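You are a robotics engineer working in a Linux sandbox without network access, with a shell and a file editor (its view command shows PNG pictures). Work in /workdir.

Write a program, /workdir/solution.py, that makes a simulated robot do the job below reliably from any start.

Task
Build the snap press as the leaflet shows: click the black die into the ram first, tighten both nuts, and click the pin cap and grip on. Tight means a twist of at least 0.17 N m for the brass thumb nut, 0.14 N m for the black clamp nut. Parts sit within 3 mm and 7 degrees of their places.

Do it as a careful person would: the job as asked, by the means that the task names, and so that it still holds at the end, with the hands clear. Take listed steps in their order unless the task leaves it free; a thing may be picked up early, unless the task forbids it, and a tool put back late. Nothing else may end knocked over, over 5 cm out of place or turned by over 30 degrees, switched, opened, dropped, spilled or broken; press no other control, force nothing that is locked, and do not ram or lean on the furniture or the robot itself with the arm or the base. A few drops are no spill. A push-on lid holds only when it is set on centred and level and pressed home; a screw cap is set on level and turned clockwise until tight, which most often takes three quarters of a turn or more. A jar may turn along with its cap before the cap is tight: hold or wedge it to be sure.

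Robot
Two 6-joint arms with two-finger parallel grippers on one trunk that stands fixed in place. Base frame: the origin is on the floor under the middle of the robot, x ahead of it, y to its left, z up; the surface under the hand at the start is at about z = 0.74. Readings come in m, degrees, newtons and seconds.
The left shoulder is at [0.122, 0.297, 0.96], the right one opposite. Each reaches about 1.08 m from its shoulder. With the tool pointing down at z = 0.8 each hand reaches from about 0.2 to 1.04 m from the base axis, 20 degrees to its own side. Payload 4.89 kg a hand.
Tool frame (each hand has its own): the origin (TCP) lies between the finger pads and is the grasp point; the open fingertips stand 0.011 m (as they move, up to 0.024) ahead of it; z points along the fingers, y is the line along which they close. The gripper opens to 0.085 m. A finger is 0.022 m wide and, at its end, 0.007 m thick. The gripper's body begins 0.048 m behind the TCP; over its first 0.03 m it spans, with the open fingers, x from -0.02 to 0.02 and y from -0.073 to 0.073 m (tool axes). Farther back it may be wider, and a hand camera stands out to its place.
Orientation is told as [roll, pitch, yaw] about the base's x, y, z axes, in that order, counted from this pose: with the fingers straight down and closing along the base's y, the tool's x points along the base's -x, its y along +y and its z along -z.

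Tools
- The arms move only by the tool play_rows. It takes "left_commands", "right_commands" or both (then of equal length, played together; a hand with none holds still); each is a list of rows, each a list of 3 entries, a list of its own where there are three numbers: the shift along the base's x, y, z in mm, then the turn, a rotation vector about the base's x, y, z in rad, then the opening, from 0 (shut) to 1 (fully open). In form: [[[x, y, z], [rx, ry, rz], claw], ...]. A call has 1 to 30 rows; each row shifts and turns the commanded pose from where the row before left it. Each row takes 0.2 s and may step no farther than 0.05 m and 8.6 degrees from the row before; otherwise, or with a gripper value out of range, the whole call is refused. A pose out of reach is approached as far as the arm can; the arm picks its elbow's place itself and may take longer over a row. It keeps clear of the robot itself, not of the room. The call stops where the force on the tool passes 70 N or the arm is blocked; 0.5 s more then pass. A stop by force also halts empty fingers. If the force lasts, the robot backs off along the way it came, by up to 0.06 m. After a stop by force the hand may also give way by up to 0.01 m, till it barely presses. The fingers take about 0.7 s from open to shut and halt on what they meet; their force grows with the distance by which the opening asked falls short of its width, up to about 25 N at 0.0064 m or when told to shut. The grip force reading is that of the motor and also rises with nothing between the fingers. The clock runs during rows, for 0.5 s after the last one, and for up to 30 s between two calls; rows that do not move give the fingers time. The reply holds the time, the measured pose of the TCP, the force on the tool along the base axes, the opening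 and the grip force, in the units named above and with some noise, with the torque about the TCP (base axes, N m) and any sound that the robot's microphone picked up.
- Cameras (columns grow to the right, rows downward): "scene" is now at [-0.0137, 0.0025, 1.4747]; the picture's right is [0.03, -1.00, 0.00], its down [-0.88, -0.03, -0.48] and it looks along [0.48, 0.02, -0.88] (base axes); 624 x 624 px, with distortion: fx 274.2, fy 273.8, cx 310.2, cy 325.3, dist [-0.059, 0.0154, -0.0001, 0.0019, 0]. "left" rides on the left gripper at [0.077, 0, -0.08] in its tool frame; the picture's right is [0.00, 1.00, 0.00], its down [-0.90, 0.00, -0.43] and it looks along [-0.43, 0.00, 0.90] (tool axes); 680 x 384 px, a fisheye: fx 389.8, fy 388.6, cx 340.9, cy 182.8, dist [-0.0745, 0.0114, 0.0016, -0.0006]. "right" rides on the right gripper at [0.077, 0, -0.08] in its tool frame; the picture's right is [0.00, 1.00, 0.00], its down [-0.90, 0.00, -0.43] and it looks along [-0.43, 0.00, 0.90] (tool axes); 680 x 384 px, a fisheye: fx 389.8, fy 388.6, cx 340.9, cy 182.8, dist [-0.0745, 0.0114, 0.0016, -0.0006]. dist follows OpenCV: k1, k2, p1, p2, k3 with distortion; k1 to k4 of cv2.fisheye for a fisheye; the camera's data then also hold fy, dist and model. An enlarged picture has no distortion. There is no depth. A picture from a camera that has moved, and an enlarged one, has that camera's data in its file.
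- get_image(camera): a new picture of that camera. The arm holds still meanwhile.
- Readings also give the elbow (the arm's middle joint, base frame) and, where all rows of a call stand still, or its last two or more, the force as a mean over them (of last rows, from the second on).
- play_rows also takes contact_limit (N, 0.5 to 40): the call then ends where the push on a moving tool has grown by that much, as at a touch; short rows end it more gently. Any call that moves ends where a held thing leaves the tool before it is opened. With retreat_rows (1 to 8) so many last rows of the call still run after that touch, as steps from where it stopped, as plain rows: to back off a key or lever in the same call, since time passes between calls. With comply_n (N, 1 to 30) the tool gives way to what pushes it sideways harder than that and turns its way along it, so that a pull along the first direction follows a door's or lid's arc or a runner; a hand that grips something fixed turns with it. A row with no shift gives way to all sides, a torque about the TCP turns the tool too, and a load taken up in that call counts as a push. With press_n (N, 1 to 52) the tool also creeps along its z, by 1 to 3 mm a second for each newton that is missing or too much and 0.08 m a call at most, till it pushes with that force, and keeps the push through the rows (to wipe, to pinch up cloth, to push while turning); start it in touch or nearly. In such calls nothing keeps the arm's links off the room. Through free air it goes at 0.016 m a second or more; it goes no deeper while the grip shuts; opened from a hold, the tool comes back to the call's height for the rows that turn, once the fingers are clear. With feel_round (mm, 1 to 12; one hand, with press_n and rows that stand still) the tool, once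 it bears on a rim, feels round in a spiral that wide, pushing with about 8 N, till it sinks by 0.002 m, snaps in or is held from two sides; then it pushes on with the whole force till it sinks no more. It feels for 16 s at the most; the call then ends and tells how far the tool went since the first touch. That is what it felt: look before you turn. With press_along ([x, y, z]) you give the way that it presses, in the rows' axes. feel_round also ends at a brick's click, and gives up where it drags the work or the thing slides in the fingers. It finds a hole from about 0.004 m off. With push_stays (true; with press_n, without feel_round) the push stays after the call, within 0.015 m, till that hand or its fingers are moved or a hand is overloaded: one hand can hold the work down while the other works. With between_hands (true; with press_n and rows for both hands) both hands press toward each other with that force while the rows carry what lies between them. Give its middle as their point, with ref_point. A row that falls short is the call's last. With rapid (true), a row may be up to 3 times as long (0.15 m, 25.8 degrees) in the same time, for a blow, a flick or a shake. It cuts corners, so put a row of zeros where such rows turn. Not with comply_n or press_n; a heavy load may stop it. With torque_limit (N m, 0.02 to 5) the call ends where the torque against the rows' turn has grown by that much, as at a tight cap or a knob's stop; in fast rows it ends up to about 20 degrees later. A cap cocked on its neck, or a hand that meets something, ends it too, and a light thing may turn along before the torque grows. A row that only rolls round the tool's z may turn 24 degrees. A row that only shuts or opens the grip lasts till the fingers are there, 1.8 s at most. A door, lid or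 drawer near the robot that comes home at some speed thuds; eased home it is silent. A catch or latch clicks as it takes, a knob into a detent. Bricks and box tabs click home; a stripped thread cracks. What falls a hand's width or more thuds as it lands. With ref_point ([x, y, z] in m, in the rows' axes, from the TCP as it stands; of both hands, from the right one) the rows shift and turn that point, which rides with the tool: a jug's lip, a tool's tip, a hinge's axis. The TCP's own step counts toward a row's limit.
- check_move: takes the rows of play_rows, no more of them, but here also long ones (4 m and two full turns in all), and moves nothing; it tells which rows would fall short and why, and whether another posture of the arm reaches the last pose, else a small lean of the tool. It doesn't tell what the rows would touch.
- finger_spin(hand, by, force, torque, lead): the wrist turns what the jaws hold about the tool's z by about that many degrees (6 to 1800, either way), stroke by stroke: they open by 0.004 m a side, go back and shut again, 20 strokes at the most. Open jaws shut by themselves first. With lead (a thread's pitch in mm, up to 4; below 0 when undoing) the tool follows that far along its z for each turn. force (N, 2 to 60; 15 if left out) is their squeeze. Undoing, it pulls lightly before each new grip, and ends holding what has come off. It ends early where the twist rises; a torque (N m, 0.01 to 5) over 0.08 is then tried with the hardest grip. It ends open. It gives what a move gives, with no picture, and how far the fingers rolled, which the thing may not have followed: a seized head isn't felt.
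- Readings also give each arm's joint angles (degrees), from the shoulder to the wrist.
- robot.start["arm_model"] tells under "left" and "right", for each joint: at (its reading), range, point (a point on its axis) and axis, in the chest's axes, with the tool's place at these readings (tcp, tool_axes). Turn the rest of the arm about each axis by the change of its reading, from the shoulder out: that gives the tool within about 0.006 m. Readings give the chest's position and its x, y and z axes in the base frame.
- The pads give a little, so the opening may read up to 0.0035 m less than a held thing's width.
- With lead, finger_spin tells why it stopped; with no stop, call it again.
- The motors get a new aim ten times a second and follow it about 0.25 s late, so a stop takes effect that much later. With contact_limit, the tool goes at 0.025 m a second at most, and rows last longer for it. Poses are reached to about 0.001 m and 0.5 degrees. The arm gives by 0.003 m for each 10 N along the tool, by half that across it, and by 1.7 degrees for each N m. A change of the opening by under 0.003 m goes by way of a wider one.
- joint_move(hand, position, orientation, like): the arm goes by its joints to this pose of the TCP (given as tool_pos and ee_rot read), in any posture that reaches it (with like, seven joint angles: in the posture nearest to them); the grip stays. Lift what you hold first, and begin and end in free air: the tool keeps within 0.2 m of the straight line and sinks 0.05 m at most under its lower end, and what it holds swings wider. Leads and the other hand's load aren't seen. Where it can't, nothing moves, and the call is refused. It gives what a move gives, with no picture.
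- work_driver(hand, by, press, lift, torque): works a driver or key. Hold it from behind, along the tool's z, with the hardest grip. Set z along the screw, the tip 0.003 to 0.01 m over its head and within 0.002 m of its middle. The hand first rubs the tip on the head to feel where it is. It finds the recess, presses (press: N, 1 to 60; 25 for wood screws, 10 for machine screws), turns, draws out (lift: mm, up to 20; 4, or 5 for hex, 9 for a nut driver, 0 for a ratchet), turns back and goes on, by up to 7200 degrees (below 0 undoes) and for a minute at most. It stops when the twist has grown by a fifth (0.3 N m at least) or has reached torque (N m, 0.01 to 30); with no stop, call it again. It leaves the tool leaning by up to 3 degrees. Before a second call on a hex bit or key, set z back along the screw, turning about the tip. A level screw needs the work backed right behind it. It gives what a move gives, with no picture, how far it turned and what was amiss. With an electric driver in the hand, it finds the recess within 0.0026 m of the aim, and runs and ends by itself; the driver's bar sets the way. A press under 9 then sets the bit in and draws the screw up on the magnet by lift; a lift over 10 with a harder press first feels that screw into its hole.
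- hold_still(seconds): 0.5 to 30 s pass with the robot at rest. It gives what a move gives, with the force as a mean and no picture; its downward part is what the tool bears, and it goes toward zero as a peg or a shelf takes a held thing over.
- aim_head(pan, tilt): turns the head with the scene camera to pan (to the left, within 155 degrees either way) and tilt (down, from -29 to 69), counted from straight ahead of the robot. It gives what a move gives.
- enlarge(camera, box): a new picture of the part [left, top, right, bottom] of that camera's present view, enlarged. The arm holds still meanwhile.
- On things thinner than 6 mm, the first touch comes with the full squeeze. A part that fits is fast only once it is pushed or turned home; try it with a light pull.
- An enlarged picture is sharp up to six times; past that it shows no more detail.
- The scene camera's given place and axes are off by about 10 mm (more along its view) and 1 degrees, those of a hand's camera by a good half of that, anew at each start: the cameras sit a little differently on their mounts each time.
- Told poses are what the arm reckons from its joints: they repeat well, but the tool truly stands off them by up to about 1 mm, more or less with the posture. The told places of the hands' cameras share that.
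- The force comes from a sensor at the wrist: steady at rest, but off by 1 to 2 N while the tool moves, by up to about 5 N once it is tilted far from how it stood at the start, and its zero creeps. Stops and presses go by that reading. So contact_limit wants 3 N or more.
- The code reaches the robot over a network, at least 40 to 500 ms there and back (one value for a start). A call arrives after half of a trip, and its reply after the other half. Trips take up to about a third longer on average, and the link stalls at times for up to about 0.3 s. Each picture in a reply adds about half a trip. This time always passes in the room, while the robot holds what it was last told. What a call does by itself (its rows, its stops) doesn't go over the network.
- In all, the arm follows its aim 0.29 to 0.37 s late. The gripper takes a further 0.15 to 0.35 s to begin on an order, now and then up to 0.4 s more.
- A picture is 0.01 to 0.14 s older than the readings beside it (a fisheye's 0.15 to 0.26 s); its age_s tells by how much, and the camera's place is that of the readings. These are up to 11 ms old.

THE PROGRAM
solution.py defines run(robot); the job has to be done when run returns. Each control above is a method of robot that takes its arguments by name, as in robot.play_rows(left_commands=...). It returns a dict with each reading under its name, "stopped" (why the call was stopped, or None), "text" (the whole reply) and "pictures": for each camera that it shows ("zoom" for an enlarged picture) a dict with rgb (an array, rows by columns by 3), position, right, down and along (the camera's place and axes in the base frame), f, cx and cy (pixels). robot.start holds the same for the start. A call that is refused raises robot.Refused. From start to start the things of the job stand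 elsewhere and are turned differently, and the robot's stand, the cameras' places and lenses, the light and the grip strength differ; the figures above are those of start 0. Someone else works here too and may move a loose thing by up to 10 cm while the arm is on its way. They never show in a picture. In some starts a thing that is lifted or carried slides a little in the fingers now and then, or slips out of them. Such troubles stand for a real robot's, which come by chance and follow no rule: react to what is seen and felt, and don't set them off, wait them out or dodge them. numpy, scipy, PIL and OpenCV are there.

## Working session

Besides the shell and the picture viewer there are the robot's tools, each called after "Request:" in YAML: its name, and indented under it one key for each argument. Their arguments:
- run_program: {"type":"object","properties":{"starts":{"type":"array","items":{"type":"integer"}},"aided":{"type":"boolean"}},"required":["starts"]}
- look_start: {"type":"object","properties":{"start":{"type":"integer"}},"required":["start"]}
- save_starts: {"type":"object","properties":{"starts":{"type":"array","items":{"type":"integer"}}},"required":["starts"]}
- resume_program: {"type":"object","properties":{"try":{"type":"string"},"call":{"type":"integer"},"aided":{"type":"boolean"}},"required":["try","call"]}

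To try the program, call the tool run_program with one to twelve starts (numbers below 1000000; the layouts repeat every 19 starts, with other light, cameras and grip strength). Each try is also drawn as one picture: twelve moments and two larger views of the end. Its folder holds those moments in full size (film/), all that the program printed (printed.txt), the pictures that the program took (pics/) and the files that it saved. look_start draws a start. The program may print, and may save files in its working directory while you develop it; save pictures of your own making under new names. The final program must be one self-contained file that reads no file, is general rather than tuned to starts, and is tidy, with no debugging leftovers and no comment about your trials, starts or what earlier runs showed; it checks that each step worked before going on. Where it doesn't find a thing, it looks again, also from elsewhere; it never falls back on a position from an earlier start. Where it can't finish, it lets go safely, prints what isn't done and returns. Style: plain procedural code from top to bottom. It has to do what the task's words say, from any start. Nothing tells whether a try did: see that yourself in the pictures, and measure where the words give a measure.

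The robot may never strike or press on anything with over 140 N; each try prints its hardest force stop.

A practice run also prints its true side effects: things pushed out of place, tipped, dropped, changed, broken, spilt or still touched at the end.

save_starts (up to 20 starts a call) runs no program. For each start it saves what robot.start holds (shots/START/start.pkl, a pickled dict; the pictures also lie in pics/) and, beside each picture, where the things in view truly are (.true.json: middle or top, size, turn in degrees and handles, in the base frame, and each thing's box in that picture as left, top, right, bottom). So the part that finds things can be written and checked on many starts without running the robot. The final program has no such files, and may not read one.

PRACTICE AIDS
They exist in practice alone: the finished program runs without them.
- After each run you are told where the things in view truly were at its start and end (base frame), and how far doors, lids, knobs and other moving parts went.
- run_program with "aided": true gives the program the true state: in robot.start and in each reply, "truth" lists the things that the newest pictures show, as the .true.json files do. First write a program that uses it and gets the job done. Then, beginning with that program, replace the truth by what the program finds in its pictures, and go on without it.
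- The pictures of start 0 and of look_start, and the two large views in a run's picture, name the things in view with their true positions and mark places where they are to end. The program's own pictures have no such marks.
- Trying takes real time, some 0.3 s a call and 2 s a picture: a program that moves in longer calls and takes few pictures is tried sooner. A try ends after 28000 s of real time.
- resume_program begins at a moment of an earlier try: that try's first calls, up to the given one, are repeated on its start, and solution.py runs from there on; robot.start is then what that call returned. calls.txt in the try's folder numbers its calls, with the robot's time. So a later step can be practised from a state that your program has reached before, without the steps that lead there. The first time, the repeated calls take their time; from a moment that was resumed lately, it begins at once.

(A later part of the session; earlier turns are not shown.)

```bash
cd /workdir; cat src/00_head.py src/10_math.py src/40_arm.py
```

```text
"""Builds the snap press from its leaflet with two arms.

Every part is found by fitting the edges of its model to camera pictures, gripped where the hand has room, measured
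again in the fingers, put in place by feel, and looked at before the next step begins. Lengths are in mm.
"""
import re

import cv2
import numpy as np
from scipy.optimize import least_squares, linear_sum_assignment
from scipy.spatial import ConvexHull, cKDTree
from scipy.spatial.transform import Rotation

X, Y, Z = np.eye(3)
DOWN = np.diag([-1.0, 1.0, -1.0])
HANDS = ("left", "right")
SIDE = {"left": 1, "right": -1}
OTHER = {"left": "right", "right": "left"}
TABLE = 740.0
HOVER = 70.0
EDGE = 0.45
MAT = np.array([87.0, 107.0, 86.0])
S = {}


# ---------------------------------------------------------------- poses (4 x 4, in mm)

def unit(v):
    v = np.asarray(v, float)
    return v / (np.linalg.norm(v, axis=-1, keepdims=True) + 1e-12)


def turn(axis, degrees):
    return Rotation.from_rotvec(unit(axis) * np.radians(degrees)).as_matrix()


def pose(place=(0, 0, 0), axes=None):
    T = np.eye(4)
    T[:3, 3] = place
    if axes is not None:
        T[:3, :3] = axes
    return T


def inv(T):
    return pose(-T[:3, :3].T @ T[:3, 3], T[:3, :3].T)


def apply(T, points):
    return np.asarray(points, float) @ T[:3, :3].T + T[:3, 3]


def shifted(T, by):
    return pose(T[:3, 3] + by, T[:3, :3])


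def turned(T, R, about):
    return pose(about + R @ (T[:3, 3] - about), R @ T[:3, :3])


def nudged(T, step):
    """T shifted by step[:3] and turned about its own origin by the rotation vector step[3:]."""
    return pose(T[:3, 3] + step[:3], Rotation.from_rotvec(step[3:6]).as_matrix() @ T[:3, :3])


def rotvec(R):
    return Rotation.from_matrix(R).as_rotvec()


def angle(a, b):
    return np.degrees(np.arccos(np.clip(unit(a) @ unit(b), -1, 1)))


def swing(a, b):
    """The least rotation that takes direction a to direction b."""
    axis = np.cross(unit(a), unit(b))
    if np.linalg.norm(axis) < 1e-6:
        axis = np.cross(a, X if abs(unit(a)[0]) < 0.9 else Y)
    return turn(axis, angle(a, b))


def level(degrees):
    return np.array([np.cos(np.radians(degrees)), np.sin(np.radians(degrees)), 0.0])


def heading(v):
    return np.degrees(np.arctan2(v[1], v[0]))


def wrap(degrees):
    return (degrees + 180) % 360 - 180


# ---------------------------------------------------------------- the arms and the room they need

def arm_sizes(model, chest):
    point, axis = np.array(model["point"]) * 1000, np.array(model["axis"])
    span = lambda i, j: np.linalg.norm(np.cross(point[j] - point[i], axis[1]))
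    return dict(base=point[0] + chest, aside=abs((point[5] - point[0]) @ axis[1]), upper=span(1, 3), fore=span(3, 4),
                wrist=np.linalg.norm(point[6] - point[5] - axis[6] * ((point[6] - point[5]) @ axis[6])),
                tool=abs((np.array(model["tcp"]) * 1000 - point[5]) @ axis[6]))


def posture(hand, T):
    """For tool poses (..., 4, 4): how many degrees the joints have to spare, the last joint's angle, and balls along the arm."""
    arm, mirror = S["arm"][hand], np.array([1, -SIDE[hand], 1])
    x, z = T[..., :3, 0] * mirror, T[..., :3, 2] * mirror
    w = (T[..., :3, 3] - arm["base"]) * mirror - arm["tool"] * z
    far = np.hypot(w[..., 0], w[..., 1])
    pan = np.arctan2(w[..., 1], w[..., 0]) - np.arcsin(np.minimum(arm["aside"] / far, 1))
    out = np.stack([np.cos(pan), np.sin(pan), 0 * pan], -1)
    n = np.cross(Z, out)
    a = unit(np.cross(n, z))
    w1 = w + arm["wrist"] * a - arm["aside"] * n
    reach = np.linalg.norm(w1, axis=-1)
    elbow = np.arccos(np.clip((reach ** 2 - arm["upper"] ** 2 - arm["fore"] ** 2) / (2 * arm["upper"] * arm["fore"]), -1, 1))
    lift = np.arctan2((w1 * out).sum(-1), w1[..., 2]) - np.arctan2(arm["fore"] * np.sin(elbow), arm["upper"] + arm["fore"] * np.cos(elbow))
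    last = np.degrees(np.arctan2((np.cross(a, x) * z).sum(-1), (a * x).sum(-1)))
    spare = np.min([np.degrees(elbow) - 16, 160 - np.degrees(elbow), 172 - abs(last), 70 - abs(np.degrees(np.arcsin((z * n).sum(-1)))),
                    (far - arm["aside"] - 25) / 2, np.degrees(lift) + 60], axis=0)
    bend = arm["upper"] * (np.sin(lift)[..., None] * out + np.cos(lift)[..., None] * Z)
    balls = np.stack([w + 55 * z, w, w + 50 * a, w + 100 * a, w1 + 65 * n, w1, 0.85 * w1 + 0.15 * bend, 0.7 * w1 + 0.3 * bend], -2)
    balls = balls * mirror + arm["base"]
    trunk = np.hypot(balls[..., 0], balls[..., 1]).min(-1) - 135
    return np.minimum(spare, trunk / 2), last, balls


def tip(opening):
    """How far the fingertips stand ahead of the TCP."""
    return np.sqrt(57.15 ** 2 - (opening / 2 - 5.1) ** 2) - 32.6


def gripper(opening):
    """Boxes (low, high corners) round the half of the gripper with y > 0; the first one is the pad."""
    g, t = opening / 2, tip(opening)
    return np.array([[[-11, g, t - 37.5], [11, g + 7, t]], [[-9.5, g, t - 34], [9.5, g + 14, t - 6]],
                     [[-14, g, t - 42], [14, g + 17, t - 33]], [[-17, g, t - 56], [17, min(g + 39, 77), t - 41]],
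                     [[-20, min(g, 12), -50], [20, min(g + 48, 77), t - 55]], [[-20, 0, -96], [20, min(g + 58, 75), -48]],
                     [[-38, 0, -150], [38, 38, -100]], [[-57, 0, -122], [-28, 18, -80]], [[38, 0, -130], [64, 10, -108]],
                     [[60, 0, -118], [101, 22, -81]]])


def finger_mesh(hand, T):
    """Triangles round the fingers with the tool at T, to tell what they hide."""
    boxes = gripper(max(opening_of(hand), S["width"][hand]) + 0.4)[:6]
    sides = [box(low[0], high[0], *sorted(side * np.array([low[1], high[1]])), low[2], high[2]) for low, high in boxes for side in (1, -1)]
    return apply(T, join(*sides)["tri"])


def corners(low, high):
    return np.stack([np.where([i & 1, i & 2, i & 4], high, low) for i in range(8)], -2).reshape(-1, 3)


def box_gap(points, low, high):
    """The least distance from any of the points to any of the boxes."""
    if not len(points):
        return 99.0
    gap = np.maximum(np.maximum(low[:, None] - points, points - high[:, None]), 0)
    return np.sqrt(np.einsum("bpi,bpi->bp", gap, gap).min())


def floor(points, rim=1):
    """The height of the board, or of the table beside it, under the points."""
    local = apply(inv(S["press"]), points)
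    return S["press"][2, 3] - 9.0 * ((abs(local[..., 0] + 30) > 140 + rim) | (abs(local[..., 1]) > 430 + rim))


def headroom(T, opening, count):
    """How far the gripper's first count boxes, or all but its pads, are above the board or table, for tool poses (..., 4, 4)."""
    boxes = gripper(opening)[:count] if count else gripper(opening)[1:]
    points = corners(boxes[:, 0], boxes[:, 1])
    points = np.vstack([points, points * [1, -1, 1]]) @ np.swapaxes(T[..., :3, :3], -1, -2) + T[..., None, :3, 3]
    return (points[..., 2] - floor(points)).min(-1)


def arm_cloud(hand, T, opening):
    """Points on the gripper and the wrist with the tool at T, and on what the hand holds."""
    half = np.vstack([np.stack(np.meshgrid(*[np.linspace(a, b, int((b - a) / 12) + 2) for a, b in zip(low, high)]), -1).reshape(-1, 3)
                      for low, high in gripper(opening)])
    balls = posture(hand, T)[2][:, None] + 55 * unit(np.random.default_rng(0).normal(size=(80, 3)))
    load = [apply(T @ H, PARTS[name]["cloud"]) for name, H in filter(None, [S["held"][hand]])]
    return np.vstack([apply(T, half), apply(T, half * [1, -1, 1]), balls.reshape(-1, 3)] + load)


def obstacles(*but, hand=None):
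    """Points on everything that stands on the table, but for the named parts, and on a hand (by default the one that has to stay)."""
    clouds = [apply(S["press"], S["fixed"])] + [apply(T, S["paper"]) for T in S["leaflets"]] + S["strays"]
    clouds += [arm_cloud(h, tool(h), opening_of(h)) for h in filter(None, [hand or S["busy"]])]
    return np.vstack(clouds + [apply(T, PARTS[name]["cloud"]) for name, T in S["at"].items() if name not in but])


def clearance(hand, T, opening, cloud, load=None):
    """The least gap between the cloud and the gripper, the wrist and a load given as (part's name, its pose in the tool)."""
    local = apply(inv(T), cloud)
    local = local[(np.abs(local - [20, 0, -55]) < [115, 110, 130]).all(1)]
    local[:, 1] = np.abs(local[:, 1])
    boxes = gripper(opening)
    gap = box_gap(local, boxes[:, 0], boxes[:, 1])
    balls = posture(hand, T)[2]
    tall = cloud[cloud[:, 2] > balls[:, 2].min() - 95][::3]
    gap = min(gap, box_gap(tall, balls, balls) - 62 if len(tall) else 99, balls[:, 2].min() - S["press"][2, 3] - 62)
    if load:
        shape, P = PARTS[load[0]], T @ load[1]
        lowest = apply(P, corners(shape["low"], shape["high"]))[:, 2].min() - S["press"][2, 3]
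        gap = min(gap, lowest, box_gap(apply(inv(P), cloud), shape["low"][None], shape["high"][None]))
    return gap


# ---------------------------------------------------------------- moving

def order(name, **arguments):
    reply = getattr(S["robot"], name)(**arguments)
    if "left_tool_pos" in reply:
        S["reading"] = reply
    for sound in re.findall("snap|pop", str(reply.get("heard"))):
        S["clicked"] = sound == "snap"
    return reply


def tool(hand):
    roll_pitch_yaw = Rotation.from_euler("xyz", S["reading"][hand + "_ee_rot"], degrees=True)
    return pose(np.array(S["reading"][hand + "_tool_pos"]) * 1000, roll_pitch_yaw.as_matrix() @ DOWN)


def opening_of(hand):
    return S["reading"][hand + "_opening"] * 1000


def force_on(hand):
    return np.array(S["reading"].get(hand + "_mean force", S["reading"][hand + "_ft_force"]), float)


def rows_along(hand, path, stride=np.inf, twist=np.inf):
    rows, last = [], S["aim"][hand]
    for T in path:
        shift, spin = T[:3, 3].round(1) - last[:3, 3].round(1), rotvec(T[:3, :3] @ last[:3, :3].T)
        n = int(max(np.linalg.norm(shift) / stride, np.degrees(np.linalg.norm(spin)) / twist)) + 1
        steps = np.diff(np.outer(np.arange(n + 1) / n, shift).round(1), axis=0).round(1)
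        rows += [[step.tolist(), (spin / n).tolist(), S["claw"][hand] / 85] for step in steps]
        last = T
    return rows


def play(hand, path, stride=45, twist=8.4, rest=1, **options):
    """Moves the tool through the poses and stays there for rest rows; returns the last reply."""
    rows = rows_along(hand, path + path[-1:] * rest, stride, twist)
    for i in range(0, len(rows), 30):
        reply = order("play_rows", **{hand + "_commands": rows[i:i + 30]}, **options)
        if reply["stopped"]:
            break
    S["aim"][hand] = tool(hand) if reply["stopped"] or "press_n" in options else path[-1]
    return reply


def set_claw(hand, opening):
    S["claw"][hand] = float(np.clip(opening, 0, 85))
    return play(hand, [S["aim"][hand]], rest=0)


def shift_by(hand, by, stride=15, **options):
    return play(hand, [shifted(S["aim"][hand], by)], stride, **options)


def move_both(by):
    """Shifts both tools at once, each by its own step, and lets them come to rest."""
    goals = {hand: shifted(S["aim"][hand], by[hand]) for hand in HANDS}
    reply = order("play_rows", **{hand + "_commands": rows_along(hand, [goals[hand]] * 3) for hand in HANDS})
    S["aim"] = {hand: tool(hand) for hand in HANDS} if reply["stopped"] else goals


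def settle(hand, goal, way):
    """Brings the held part to where the tool pose goal puts it, coming to it along the way that it is to go on."""
    name, H = S["held"][hand]
    for _ in range(3):
        play(hand, [shifted(goal, -3 * way), shifted(goal, -1.5 * way), goal], stride=10, twist=3, rest=2)
        S["aim"][hand] = tool(hand)
        if np.linalg.norm(np.cross(box_of(name, tool(hand) @ H) - box_of(name, goal @ H), way), axis=1).max() < 0.5:
            break


def between(hand, A, B, long_way, bowed):
    """Poses from A to B, with the tool's lean and its turn about the vertical changing evenly."""
    lean = [rotvec(swing(-Z, T[:3, 2])) for T in (A, B)]
    yaw = [heading(-Rotation.from_rotvec(-v).apply(T[:3, 0])) for v, T in zip(lean, (A, B))]
    sweep = wrap(yaw[1] - yaw[0])
    sweep -= 360 * np.sign(sweep) * long_way
    base = S["arm"][hand]["base"]
    a, b = A[:3, 3] - base, B[:3, 3] - base
    n = int(max(np.linalg.norm(b - a) / 30, abs(sweep) / 16, np.degrees(np.linalg.norm(lean[1] - lean[0])) / 8)) + 1
    path = []
    for s in np.arange(1, n + 1) / n:
        place = a + s * (b - a)
        if bowed:
            far = (1 - s) * np.hypot(*a[:2]) + s * np.hypot(*b[:2])
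            place = far * level(heading(a) + s * wrap(heading(b) - heading(a))) + place[2] * Z
        path.append(pose(base + place, Rotation.from_rotvec(lean[0] + s * (lean[1] - lean[0])).as_matrix() @ turn(Z, yaw[0] + s * sweep) @ DOWN))
    return path


def reachable(hand, path):
    """Asks the robot whether the arm gets along the path without meeting the robot itself."""
    kept = [path[i] for i in np.unique(np.linspace(len(path) - 1, 0, min(len(path), 24)).astype(int))]
    try:
        return "fall short" not in order("check_move", **{hand + "_commands": rows_along(hand, kept)})["text"]
    except S["robot"].Refused:
        return False


def column(T, a, b):
    """T at heights from a, which is left out, to b."""
    return [shifted(T, (h - T[2, 3]) * Z) for h in np.linspace(a, b, int(abs(b - a) / 30 + 0.999) + 1)[1:]]


def routes(hand, goal, cloud):
    """Clear ways from here to the goal, the plainest first: straight up or down, across, and straight down or up."""
    start, load = S["aim"][hand], S["held"][hand]
    opening, (low, top) = max(S["claw"][hand], opening_of(hand)), sorted([start[2, 3], goal[2, 3]])
    for height in [top, *np.arange(top + 22, S["press"][2, 3] + 420, 22), *np.arange(top - 40, low, -40)]:
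        A, B = shifted(start, (height - start[2, 3]) * Z), shifted(goal, (height - goal[2, 3]) * Z)
        first, last = column(start, start[2, 3], height), column(goal, height, goal[2, 3])
        free = [A] + first * bool(height < start[2, 3]) + last * bool(height < goal[2, 3])
        margin = 14 if first or last else min(14, clearance(hand, A, opening, cloud, load) - 1, clearance(hand, B, opening, cloud, load) - 1)
        for long_way, bowed in ((0, 0), (1, 0), (0, 1), (1, 1)):
            over = between(hand, A, B, long_way, bowed)
            spare, roll, _ = posture(hand, np.array([start] + first + over + last))
            if spare[1:].min() < min(-2, spare[0] - 1) or np.abs(np.diff(roll)).max() > 90:
                continue
            if all(clearance(hand, T, opening, cloud, load) >= max(margin, 3) for T in free + over) \
                    and all(clearance(hand, T, opening, cloud) > 0.5 for T in first + last):
                yield first + [A] * bool(first) + over + [B] * bool(last) + last
                break


def travel(hand, goal):
    """Takes the hand to the goal, clear of everything; False if there is no way."""
    load = S["held"][hand]
    cloud = obstacles(hand=OTHER[hand])
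    for _, path in zip(range(3), routes(hand, goal, cloud)):
        if reachable(hand, path):
            reply = play(hand, path, stride=32 if load else 45, rest=2)
            S["aim"][hand] = tool(hand)
            if reply["stopped"] or np.linalg.norm(tool(hand)[:3, 3] - goal[:3, 3]) > 6:
                raise RuntimeError(f"the {hand} hand stopped on its way: {reply['stopped']}")
            return True
    return False


def waiting_pose(hand, aside=430):
    return pose([440, SIDE[hand] * aside, S["press"][2, 3] + 340], DOWN)


def edge_away(hand):
    """Moves a hand that is hemmed in a little way, to where it has most room; False if it cannot."""
    start, cloud, opening = S["aim"][hand], obstacles(hand=OTHER[hand]), max(S["claw"][hand], opening_of(hand))
    room = lambda T: min(clearance(hand, T, opening, cloud, S["held"][hand]), 10 * posture(hand, T)[0] + 20)
    best = room(start), None
    for way in [Z, -start[:3, 2]] + [unit(level(yaw) + up * Z) for yaw in range(0, 360, 45) for up in (0, 0.7)]:
        gaps = [room(shifted(start, by * way)) for by in (0, 10, 25, 45, 70)]
        if min(gaps) > min(gaps[0], 6) - 1 and gaps[-1] > best[0]:
            best = gaps[-1], way
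    return best[1] is not None and not shift_by(hand, 70 * best[1], 20)["stopped"]


def go(hand, goal):
    """As travel, if need be after edging away or by way of the hand's waiting place; it fails where there is no way."""
    if not (travel(hand, goal) or (edge_away(hand) and travel(hand, goal)) or (travel(hand, waiting_pose(hand, 300)) and travel(hand, goal))):
        raise RuntimeError(f"the {hand} hand finds no clear way")


def park(hand):
    """Takes a hand out of the way of the other one and of the scene camera."""
    goal = waiting_pose(hand, 470 + max(0, SIDE[hand] * S["press"][1, 3]))
    if hand != S["busy"] and np.linalg.norm(tool(hand)[:3, 3] - goal[:3, 3]) > 20:
        go(hand, goal)


# ---------------------------------------------------------------- taking pictures

def told_pose(picture):
    u, _, v = np.linalg.svd(np.array([picture["right"], picture["down"], picture["along"]], float).T)
    return pose(np.array(picture["position"], float) * 1000, u @ v)


def view_of(camera, picture):
    """A picture with its camera's corrected pose and, for a hand's camera, the pose of the tool."""
    told = told_pose(picture)
    view = dict(camera=camera, rgb=picture["rgb"], told=told, T=told @ S["fix"][camera], soft=[], model=picture.get("model"),
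                dist=picture.get("dist"), f=picture["f"], fy=picture.get("fy", picture["f"]), cx=picture["cx"] - 0.5, cy=picture["cy"] - 0.5)
    if camera in HANDS:
        off = inv(tool(camera) @ S["mount"][camera]) @ told
        S["mount"][camera] = S["mount"][camera] @ nudged(np.eye(4), 0.15 * np.r_[off[:3, 3], rotvec(off[:3, :3])])
        view["tool"] = told @ inv(S["mount"][camera])
    return view


def whole_view(camera):
    S["lens"][camera] = view_of(camera, order("get_image", camera=camera)["pictures"][camera])
    return dict(S["lens"][camera], soft=[])


def lens_at(camera, T=None):
    """The camera's whole view, without a new picture, as it is now or with the tool at T."""
    told = S["lens"][camera]["told"] if camera == "scene" else (tool(camera) if T is None else T) @ S["mount"][camera]
    return dict(S["lens"][camera], T=told @ S["fix"][camera])


def close_view(camera, points, margin=8):
    """An enlarged picture that takes in the points."""
    lens = lens_at(camera)
    h, w = lens["rgb"].shape[:2]
    uv = project(lens, points).clip(0, [w, h])
    half = np.clip(np.ptp(uv, axis=0).max() / 2 + margin, w / 12, h / 2)
    u, v = ((uv.min(0) + uv.max(0)) / 2).clip(half, [w - half, h - half])
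    reply = order("enlarge", camera=camera, box=[int(u - half), int(v - half), int(u - half) + int(2 * half), int(v - half) + int(2 * half)])
    return view_of(camera, reply["pictures"]["zoom"])


def viewpoint(hand, target, distance, yaw, slant):
    """The tool pose from which its camera looks at the target, heading yaw, slant degrees off the vertical."""
    mount = S["mount"][hand]
    R = turn(Z, yaw) @ turn(Y, angle(mount[:3, 2], Z) - slant) @ DOWN
    return pose(target - R @ (mount[:3, 3] + distance * mount[:3, 2]), R)


def begin(robot):
    start = robot.start
    S.clear()
    S.update(robot=robot, reading=start, at={}, strays=[], leaflets=[], mat={}, held=dict.fromkeys(HANDS), width=dict.fromkeys(HANDS, 0),
             press=pose([500, 0, TABLE + 9]), grasps={}, idle={}, taken={}, busy=None, clicked=False, gone=["ram with die"],
             fix={camera: np.eye(4) for camera in HANDS + ("scene",)})
    S["aim"] = {hand: tool(hand) for hand in HANDS}
    S["claw"] = {hand: min(opening_of(hand), 85) for hand in HANDS}
    S["arm"] = {hand: arm_sizes(start["arm_model"][hand], np.array(start["chest position"]) * 1000) for hand in HANDS}
    S["mount"] = {hand: inv(tool(hand)) @ told_pose(start["pictures"][hand]) for hand in HANDS}
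    S["lens"] = {camera: view_of(camera, picture) for camera, picture in start["pictures"].items()}
    rim = BOARD["point"][BOARD["point"][:, 2] > -0.1][::2]
    S["paper"] = surface(LEAFLET, 14)
    S["fixed"] = np.vstack([surface(FRAME, 3.5), surface(FITTINGS, 3.0), rim])
```

```bash
cd /workdir; cat src/60_plan.py src/70_handle.py
```

```text
# ---------------------------------------------------------------- choosing grasps

def grasps(name):
    """The ways to hold a part: tool poses in the part's axes, the part's widths there, and how poor each hold is."""
    if name not in S["grasps"]:
        info, found = PARTS[name], []
        for (width, points, axes), lean in ((hold, lean) for hold in info["holds"] for lean in range(0, 360, 15)):
            R, reach, boxes = axes @ turn(Y, lean), tip(width), gripper(width + 2.4)
            spots, cloud, centre, options = points @ turn(Y, lean), info["cloud"] @ R, info["centre"] @ R, []
            low, high = spots.min(0), spots.max(0)
            step = max(3, (high[0] - low[0]) / 9)
            sideways = int(((high[0] - low[0]) / 2 + 7) / step)
            for x in (low[0] + high[0]) / 2 + step * np.arange(-sideways, sideways + 1):
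                for z in np.arange(low[2] + 4, high[2] + 11, max(1.5, (high[2] - low[2]) / 12)) - reach:
                    on = spots[(abs(spots[:, 0] - x) < 10.5) & (abs(spots[:, 2] - z - reach + 18.5) < 17.5)]
                    if len(on) > 6:
                        mid = on.mean(0)
                        spread = np.sqrt(((on - mid) ** 2).sum(1).mean())
                        strain = info["grams"] * np.linalg.norm((centre - mid)[::2]) / (spread + 1) / 1000
                        depth = z + reach - mid[2]
                        options.append((0.6 * max(4.5 - spread, 0) + strain + ((mid[0] - x) / 9) ** 2 + 0.5 * max(5.5 - depth, 0) + 0.02 * depth, x, z))
            for cost, x, z in options:
                local = cloud - [x, 0, z]
                local[:, 1] = abs(local[:, 1])
                if cost < 4 and box_gap(local, boxes[:2, 0], boxes[:2, 1]) > 0.8 and box_gap(local, boxes[2:, 0], boxes[2:, 1]) > 3:
                    found += [(pose(R @ [x, 0, z], R @ turn(Z, flip)), width, cost) for flip in ((0,) if info["spins"] else (0, 180))]
        S["grasps"][name] = [np.array(column) for column in zip(*found)]
    return S["grasps"][name]


def station(name, T, cloud, hands=HANDS, way=None, suits=None, extra=0.0):
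    """What each hand and grasp costs with the part at T: lying loose, or in its place, which it enters along way (in mm).

    suits(tool poses, grasps) adds a cost of its own. The gaps to the cloud are looked into later, for the best ones only.
    """
    G, widths, _ = grasps(name)
    spins = np.array([T])
    if PARTS[name]["spins"]:
        T = T @ pose(axes=turn(Z, heading(T[2, :2]) * (abs(T[2, 2]) < 0.9999)))
        spins = np.array([T @ pose(axes=turn(Z, a)) for a in range(0, 360, 15)])
    down, askew = (np.einsum("sj,gj->gs", spins[:, 2, :3], G[:, :3, i]) for i in (2, 1))
    g, s = np.nonzero((down < -0.45) & (abs(askew) < 0.24) if way is None else (down < 0.1) & ((abs(askew) < 0.4) | (name == "lever")))
    W = spins[s] @ G[g]
    base = (np.degrees(np.arccos(np.clip(-down[g, s], -1, 1))) / 42) ** 2 + 3 * abs(askew[g, s]) + extra
    for width in np.unique(widths):
        same = widths[g] == width
        room = np.minimum(headroom(W[same], width, 2), headroom(W[same], width + 16, None) - 2)
        base[same] += np.where(room < 1.2, np.inf, 0.3 * np.maximum(3 - room, 0))
    base = base + (suits(W, G[g]) if suits else 0)
    g, s, W, base = (a[np.isfinite(base)] for a in (g, s, W, base))
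    cost = np.full((2, len(G), len(spins)), np.inf, np.float32)
    for hand in hands:
        spare, last, balls = posture(hand, W)
        spare = np.min([spare, posture(hand, W + pose(60 * Z) - np.eye(4))[0], (balls[..., 2].min(-1) - S["press"][2, 3] - 70) / 2], axis=0)
        cost[HANDS.index(hand), g, s] = base + np.where(spare < 2, np.inf, np.maximum(25 - spare, 0) * 0.04 + (last / 150) ** 2 * 0.5)
    aside = apply(inv(S["press"]), middle(name, T))[1]
    return dict(spins=spins, cost=cost, best=cost.min(2), cloud=cloud, way=way, sure={}, across=np.where([[aside < 85], [aside > -85]], np.inf, 0))


def backed(W, by):
    return shifted(W, -by * W[:3, 2])


def look_into(name, place, h, g):
    """Adds the cost of tight gaps for a grasp's best turn at a station; True if that had been done already."""
    s = place["cost"][h, g].argmin()
    if (h, g, s) in place["sure"]:
        return True
    G, widths, _ = grasps(name)
    W, way = place["spins"][s] @ G[g], place["way"]
    if way is None:
        poses, opening, least = [W, backed(W, 14), backed(W, 35), backed(W, HOVER), shifted(W, 15 * Z), shifted(W, 45 * Z)], widths[g] + 14, 1.5
    else:
        poses, opening, least = [W, shifted(W, -way / 2), shifted(W, -way), backed(W, 14), backed(W, 35)], widths[g] + 8, 0.8
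    gap = 99
    for T in poses:
        gap = min(gap, clearance(HANDS[h], T, opening, place["cloud"]))
        if gap < least or posture(HANDS[h], T)[0] < 1:
            gap = -np.inf
            break
    if gap > 0 and clearance(HANDS[h], W, widths[g], place["cloud"]) < least:
        gap = -np.inf
    place["sure"][h, g, s] = W
    place["cost"][h, g, s] += 0.15 * max(3 + 5 * (way is None) - gap, 0)
    place["best"][h, g] = place["cost"][h, g].min()
    return False


def free_spots(name, cloud):
    """The roomiest places on the board, two on each side of the frame, not far from the middle of the robot."""
    local = apply(inv(S["press"]), cloud)
    tall = cKDTree(local[local[:, 2] > 2, :2])
    margin = min(PARTS[name]["size"], 45) + 14
    x, y = np.meshgrid(np.arange(-170 + margin, 111 - margin, 10), np.arange(-430 + margin, 431 - margin, 10))
    spots = np.c_[x.ravel(), y.ravel()]
    room = tall.query(spots)[0]
    world = apply(S["press"], np.c_[spots, 0 * room])
    worth = np.minimum(room, 100) - 0.1 * np.linalg.norm(world[:, :2] - [470, 0], axis=1)
    chosen = []
    for side in (1, -1, 1, -1):
        chosen.append(world[np.where(side * spots[:, 1] > 90, worth, -np.inf).argmax()])
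        worth[np.linalg.norm(world - chosen[-1], axis=1) < 130] = -np.inf
    return chosen


def resting(name, spot, down, yaw):
    R = turn(Z, yaw) @ swing(down, -Z)
    T = pose(spot - R @ PARTS[name]["centre"], R)
    return shifted(T, (spot[2] - apply(T, PARTS[name]["skin"])[:, 2].min()) * Z)


def stopovers(name, cloud, hands, downs=None):
    """Stations at which the part can be set down on the board."""
    info, places = PARTS[name], []
    tall = cKDTree(cloud[cloud[:, 2] > S["press"][2, 3] + 2, :2])
    for spot in free_spots(name, cloud):
        for down in downs or info["rests"]:
            upright = info["spins"] and abs(down[2]) > 0.99
            for yaw in [0] if upright else range(0, 360, 30):
                T = resting(name, spot, down, yaw)
                points = apply(T, info["skin"])
                foot = points[points[:, 2] < spot[2] + 0.7]
                tippy = (middle(name, T)[2] - spot[2]) / max(np.ptp(foot[:, :2], axis=0).max(), 1)
                if tippy < 3 and tall.query(points[:, :2])[0].min() > 14 and floor(points, -8).min() > spot[2] - 1:
                    places.append(station(name, T, cloud, hands, extra=0.3 * tippy + 0.3 * (info["spins"] and not upright)))
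    return places


def plan(name, goals, hands, own_side=False):
    """The first leg of the best way to take a part to one of the goal stations, with up to two stopovers.

    With own_side, the last leg begins on its hand's side of the frame.
    Returns the hand, the grasp's number, the tool's poses at both ends and whether the leg ends at a goal.
    """
    cloud, poor = obstacles(name), grasps(name)[2]
    start, stops = station(name, S["at"][name], cloud, hands), None
    leaving = lambda place, layers, k: place["best"] + poor + layers[k] + (place["across"] if own_side and k == 0 else 0)
    for _ in range(6000):
        arrivals = [np.array([goal["best"] for goal in goals])]
        layers = [arrivals[0].min(0)]
        for k in range(2 * bool(stops)):
            arrivals.append(np.array([stop["best"] + leaving(stop, layers, k).min() + 2.5 for stop in stops]))
            layers.append(arrivals[-1].min(0))
        total = np.array([leaving(start, layers, k) for k in range(len(layers))])
        depth, h, g = np.unravel_index(total.argmin(), total.shape)
        if stops is None and total.min() > 7:
            stops = stopovers(name, cloud, hands)
            continue
        if not np.isfinite(total.min()):
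            break
        legs = [(start, h, g)]
        for k in range(depth, -1, -1):
            place = (stops if k else goals)[arrivals[k][:, h, g].argmin()]
            legs.append((place, h, g))
            if k:
                h, g = np.unravel_index(leaving(place, layers, k - 1).argmin(), place["best"].shape)
                legs.append((place, h, g))
        if all([look_into(name, *leg) for leg in legs]):
            ends = [place["sure"][h, g, place["cost"][h, g].argmin()] for place, h, g in legs[:2]]
            S["last plan"] = round(total.min(), 1).item(), [(HANDS[h], round(angle(p["sure"][h, g, p["cost"][h, g].argmin()][:3, 2], -Z))) for p, h, g in legs]
            return HANDS[legs[0][1]], legs[0][2], ends[0], ends[1], depth == 0
    raise RuntimeError(f"no hand can take the {name} to its place")


# ---------------------------------------------------------------- picking up, carrying and setting down

def box_of(name, T, margin=0):
    return apply(T, corners(PARTS[name]["low"] - margin, PARTS[name]["high"] + margin))


def aligned(name, T, like):
    """The pose T of a round part, turned about its own axis so as to be nearest to the pose like."""
    if not PARTS[name]["spins"]:
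        return T
    return pose(T[:3, 3], swing(like[:3, 2], T[:3, 2]) @ like[:3, :3])


def upending(name, T, like):
    """For a part that is the same either way up, the change that brings its pose T nearest to the pose like."""
    return EITHER_WAY_UP[name] if name in EITHER_WAY_UP and T[:3, 2] @ like[:3, 2] < 0 else np.eye(4)


def apart(name, T, U):
    """How far the points of a part are from each other, at most, between two of its poses."""
    points = PARTS[name]["skin"]
    return np.linalg.norm(apply(aligned(name, T, U), points) - apply(U, points), axis=1).max()


def look_at_loose(hand, name):
    """Measures a loose part afresh with the hand's camera; if it is not near its last place, it is sought everywhere."""
    old = S["at"][name]
    view = close_view(hand, box_of(name, old, 22))
    screens, eye, best = screens_for(view, name), view["T"][:3, 3], (0, None)
    points = apply(old, PARTS[name]["skin"])
    if (points[:, 2] - floor(points, 3)).min() > 4:
        T = fit([view], name, old, [3, 3, 0.7, 0.5, 0.5, 0.5], (4, 3, 2, 1, 0.6, 0.4), screens)
        best = likeness(view, name, T, screens), T
    elif inside(view, project(view, middle(name, old))):
        best = identify(view, name, project(view, middle(name, old)), 8 + 0.15 * PARTS[name]["size"], screens, old)
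        lean = 8 if may_lean(name, best[1]) else 0.2
        T = fit([view], name, best[1], [2, 2, 0.4 + 0.15 * lean, lean, lean, 3], (1, 0.7, 0.5, 0.4), screens)
        rest = nearest_rest(name, T)
        if np.linalg.norm(rotvec(rest)) < np.radians(3.5 if PARTS[name]["spins"] else 2):
            T = fit([view], name, grounded(name, turned(T, rest, middle(name, T)), eye), [2, 2, 0.4, 0.2, 0.2, 3], (0.7, 0.5, 0.4), screens)
        best = likeness(view, name, T, screens, True), T
    if best[0] > 0.62:
        T = best[1] @ upending(name, best[1], old)
        S["at"][name] = aligned(name, T, old) if angle(T[:3, 2], old[:3, 2]) < 45 else T
    else:
        del S["at"][name]
        if take_stock(wide_view(hand), [name]):
            seek([name])
    return apart(name, S["at"][name], old)


def holding(hand):
    """Whether the fingers still stand apart by the width of what they took."""
    return -5 < opening_of(hand) - S["width"][hand] < 2.5


def look_in_hand(hand):
    """Measures how the part sits in the fingers; False, with the hand emptied, if it is no longer there."""
    name, H = S["held"][hand]
    if holding(hand):
        view = close_view(hand, box_of(name, tool(hand) @ H, 5))
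        base, info, screens = view["tool"], PARTS[name], finger_mesh(hand, view["tool"])
        centre, best = pose(apply(H, info["centre"])), (0, None)
        for slid in (False, True):
            starts = [H]
            if slid:
                poses = [base @ turned(H, turn(Y, a), np.array([0, 0, tip(S["width"][hand]) - 7])) for a in range(-60, 61, 5)]
                ranked = scan(view, info["shape"], info["colour"], info["cloud"], poses, middle(name, base @ H), info["size"], 14)[:4]
                down = inv(base)[:3, :3] @ view["T"][:3, 1]
                starts = [shifted(inv(base) @ T, down * slide[1] / pixels_per_mm(view, middle(name, T))) for _, T, slide in ranked]
            for start in starts:
                moved = lambda x: nudged(centre, x) @ inv(centre) @ start
                spread = [6, 0.5, 6, 0.01, 0.1, 0.01] if slid else [1.2, 0.5, 1, 0.01, 0.04, 0.01]
                x = adjust(lambda x: [(view, info["shape"], base @ moved(x), screens)], spread, (2.5, 2, 1.4, 1, 0.7, 0.5, 0.35, 0.25))
                best = max(best, (likeness(view, name, base @ moved(x), screens) - 0.03 * slid, moved(x)), key=lambda b: b[0])
            if best[0] > 0.85:
                break
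        if best[0] > 0.5:
            S["held"][hand] = name, best[1]
        return True
    S["held"][hand], S["width"][hand] = None, 0
    return False


def grip(hand, width):
    """Shuts the fingers on something that wide; True if they met it."""
    S["width"][hand] = width
    set_claw(hand, width - 9)
    return holding(hand)


def ungrip(hand, by=8):
    """Opens the fingers by a little; what they held stays where it is."""
    if S["held"][hand]:
        name, H = S["held"][hand]
        S["at"][name] = tool(hand) @ H
    set_claw(hand, S["width"][hand] + by)
    S["held"][hand], S["width"][hand] = None, 0


def seize(hand, name, g, W, spare=14):
    """Shuts the fingers on a part with grasp g, the tool about at W; False if it lies otherwise than thought, or is not met."""
    G, width = grasps(name)[0][g], grasps(name)[1][g]
    park(OTHER[hand])
    S["claw"][hand] = width + spare
    go(hand, backed(W, HOVER))
    if look_at_loose(hand, name) > 4 + 0.04 * PARTS[name]["size"]:
        return False
    T = aligned(name, S["at"][name], W @ inv(G))
    W = shifted(T @ G, max(1.2 - headroom(T @ G, width, 2), 0) * Z)
    play(hand, [backed(W, 24)], stride=30)
    if play(hand, [W], stride=5, contact_limit=7)["stopped"] or not grip(hand, width):
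        back_off(hand, name)
        return False
    del S["at"][name]
    H = inv(tool(hand)) @ T
    H = turned(H, swing(H[:3, :3] @ G[:3, 1], Y), np.zeros(3))
    S["held"][hand] = name, shifted(H, -apply(H, G[:3, 3])[1] * Y)
    return True


def back_off(hand, name):
    """Opens the fingers after a grasp that failed, and looks where the part is now."""
    set_claw(hand, max(S["claw"][hand], opening_of(hand) + 14))
    S["width"][hand] = 0
    play(hand, [backed(S["aim"][hand], HOVER)], stride=25)
    look_at_loose(hand, name)


def take(hand, name, g, W):
    """Picks a loose part up; False if it did not come along."""
    if not seize(hand, name, g, W):
        return False
    W, T = S["aim"][hand], tool(hand) @ S["held"][hand][1]
    S["taken"][hand] = W
    play(hand, [shifted(W, h * Z) for h in (2, 5, 12, 45)], stride=15)
    if not look_in_hand(hand):
        S["at"][name] = T
        back_off(hand, name)
    return bool(S["held"][hand])


def carry(hand, W):
    """Takes the held part to the tool pose W and measures it there; False, with the part found again, if it fell."""
    name = S["held"][hand][0]
    try:
        go(hand, W)
    except RuntimeError:
        if holding(hand):
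            raise
    if look_in_hand(hand):
        return True
    seek([name])
    return False


def set_down(hand, W):
    """Lowers the held part on to the board with the tool about at W, lets go and backs away."""
    name, H = S["held"][hand]
    T = W @ H
    if carry(hand, shifted(W, 30 * Z)):
        H = S["held"][hand][1]
        T = turned(W @ H, nearest_rest(name, W @ H), middle(name, T))
        if name == "ram with die":
            T = turned(T, swing(T[:3, 2], T[:3, 2] + 0.03 * Z), middle(name, T))  # A push from the side would unlatch the die.
        T = shifted(T, (S["press"][2, 3] + 2.5 - apply(T, PARTS[name]["skin"])[:, 2].min()) * Z)
        play(hand, [shifted(T @ inv(H), 3 * Z), T @ inv(H)], stride=12, twist=4, rest=3)
        idle = force_on(hand)
        for _ in range(10):
            shift_by(hand, -0.55 * Z, rest=2)
            if (force_on(hand) - idle)[2] > 1.4:
                break
        ungrip(hand, 12)
        play(hand, [backed(S["aim"][hand], 12), backed(S["aim"][hand], HOVER)], stride=15)
        look_at_loose(hand, name)


def lay_aside(hand):
    """Sets the held part down on a free spot, turned as it was when it was taken."""
    name, H = S["held"][hand]
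    cloud, W = obstacles(), S["taken"][hand]
    for spot in sorted(free_spots(name, cloud), key=lambda spot: -SIDE[hand] * (spot - S["press"][:3, 3])[1]):
        there = shifted(W, (spot - middle(name, W @ H)) * [1, 1, 0])
        if posture(hand, there)[0] > 1 and clearance(hand, there, S["width"][hand] + 12, cloud) > 2:
            return set_down(hand, there)
    set_down(hand, W)


def bring(name, goals, pick=True):
    """Gets the part into a hand so that it can go to one of goals(); returns the hand and the tool's pose at that goal.

    Without pick, the part is only laid where a hand can take it up in that way while the other one is busy at the frame.
    """
    latched = S["clicked"]
    for _ in range(10):
        hand, g, W, then, last = plan(name, goals(), [hand for hand in HANDS if hand != S["busy"]], bool(S["busy"]) or not pick)
        if last and not pick:
            return hand, then
        if take(hand, name, g, W):
            if last:
                return hand, then
            set_down(hand, then)
            if latched and not S["clicked"]:
                raise RuntimeError(f"a latch came undone as the {name} was set down")
    raise RuntimeError(f"the {name} cannot be picked up")
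```

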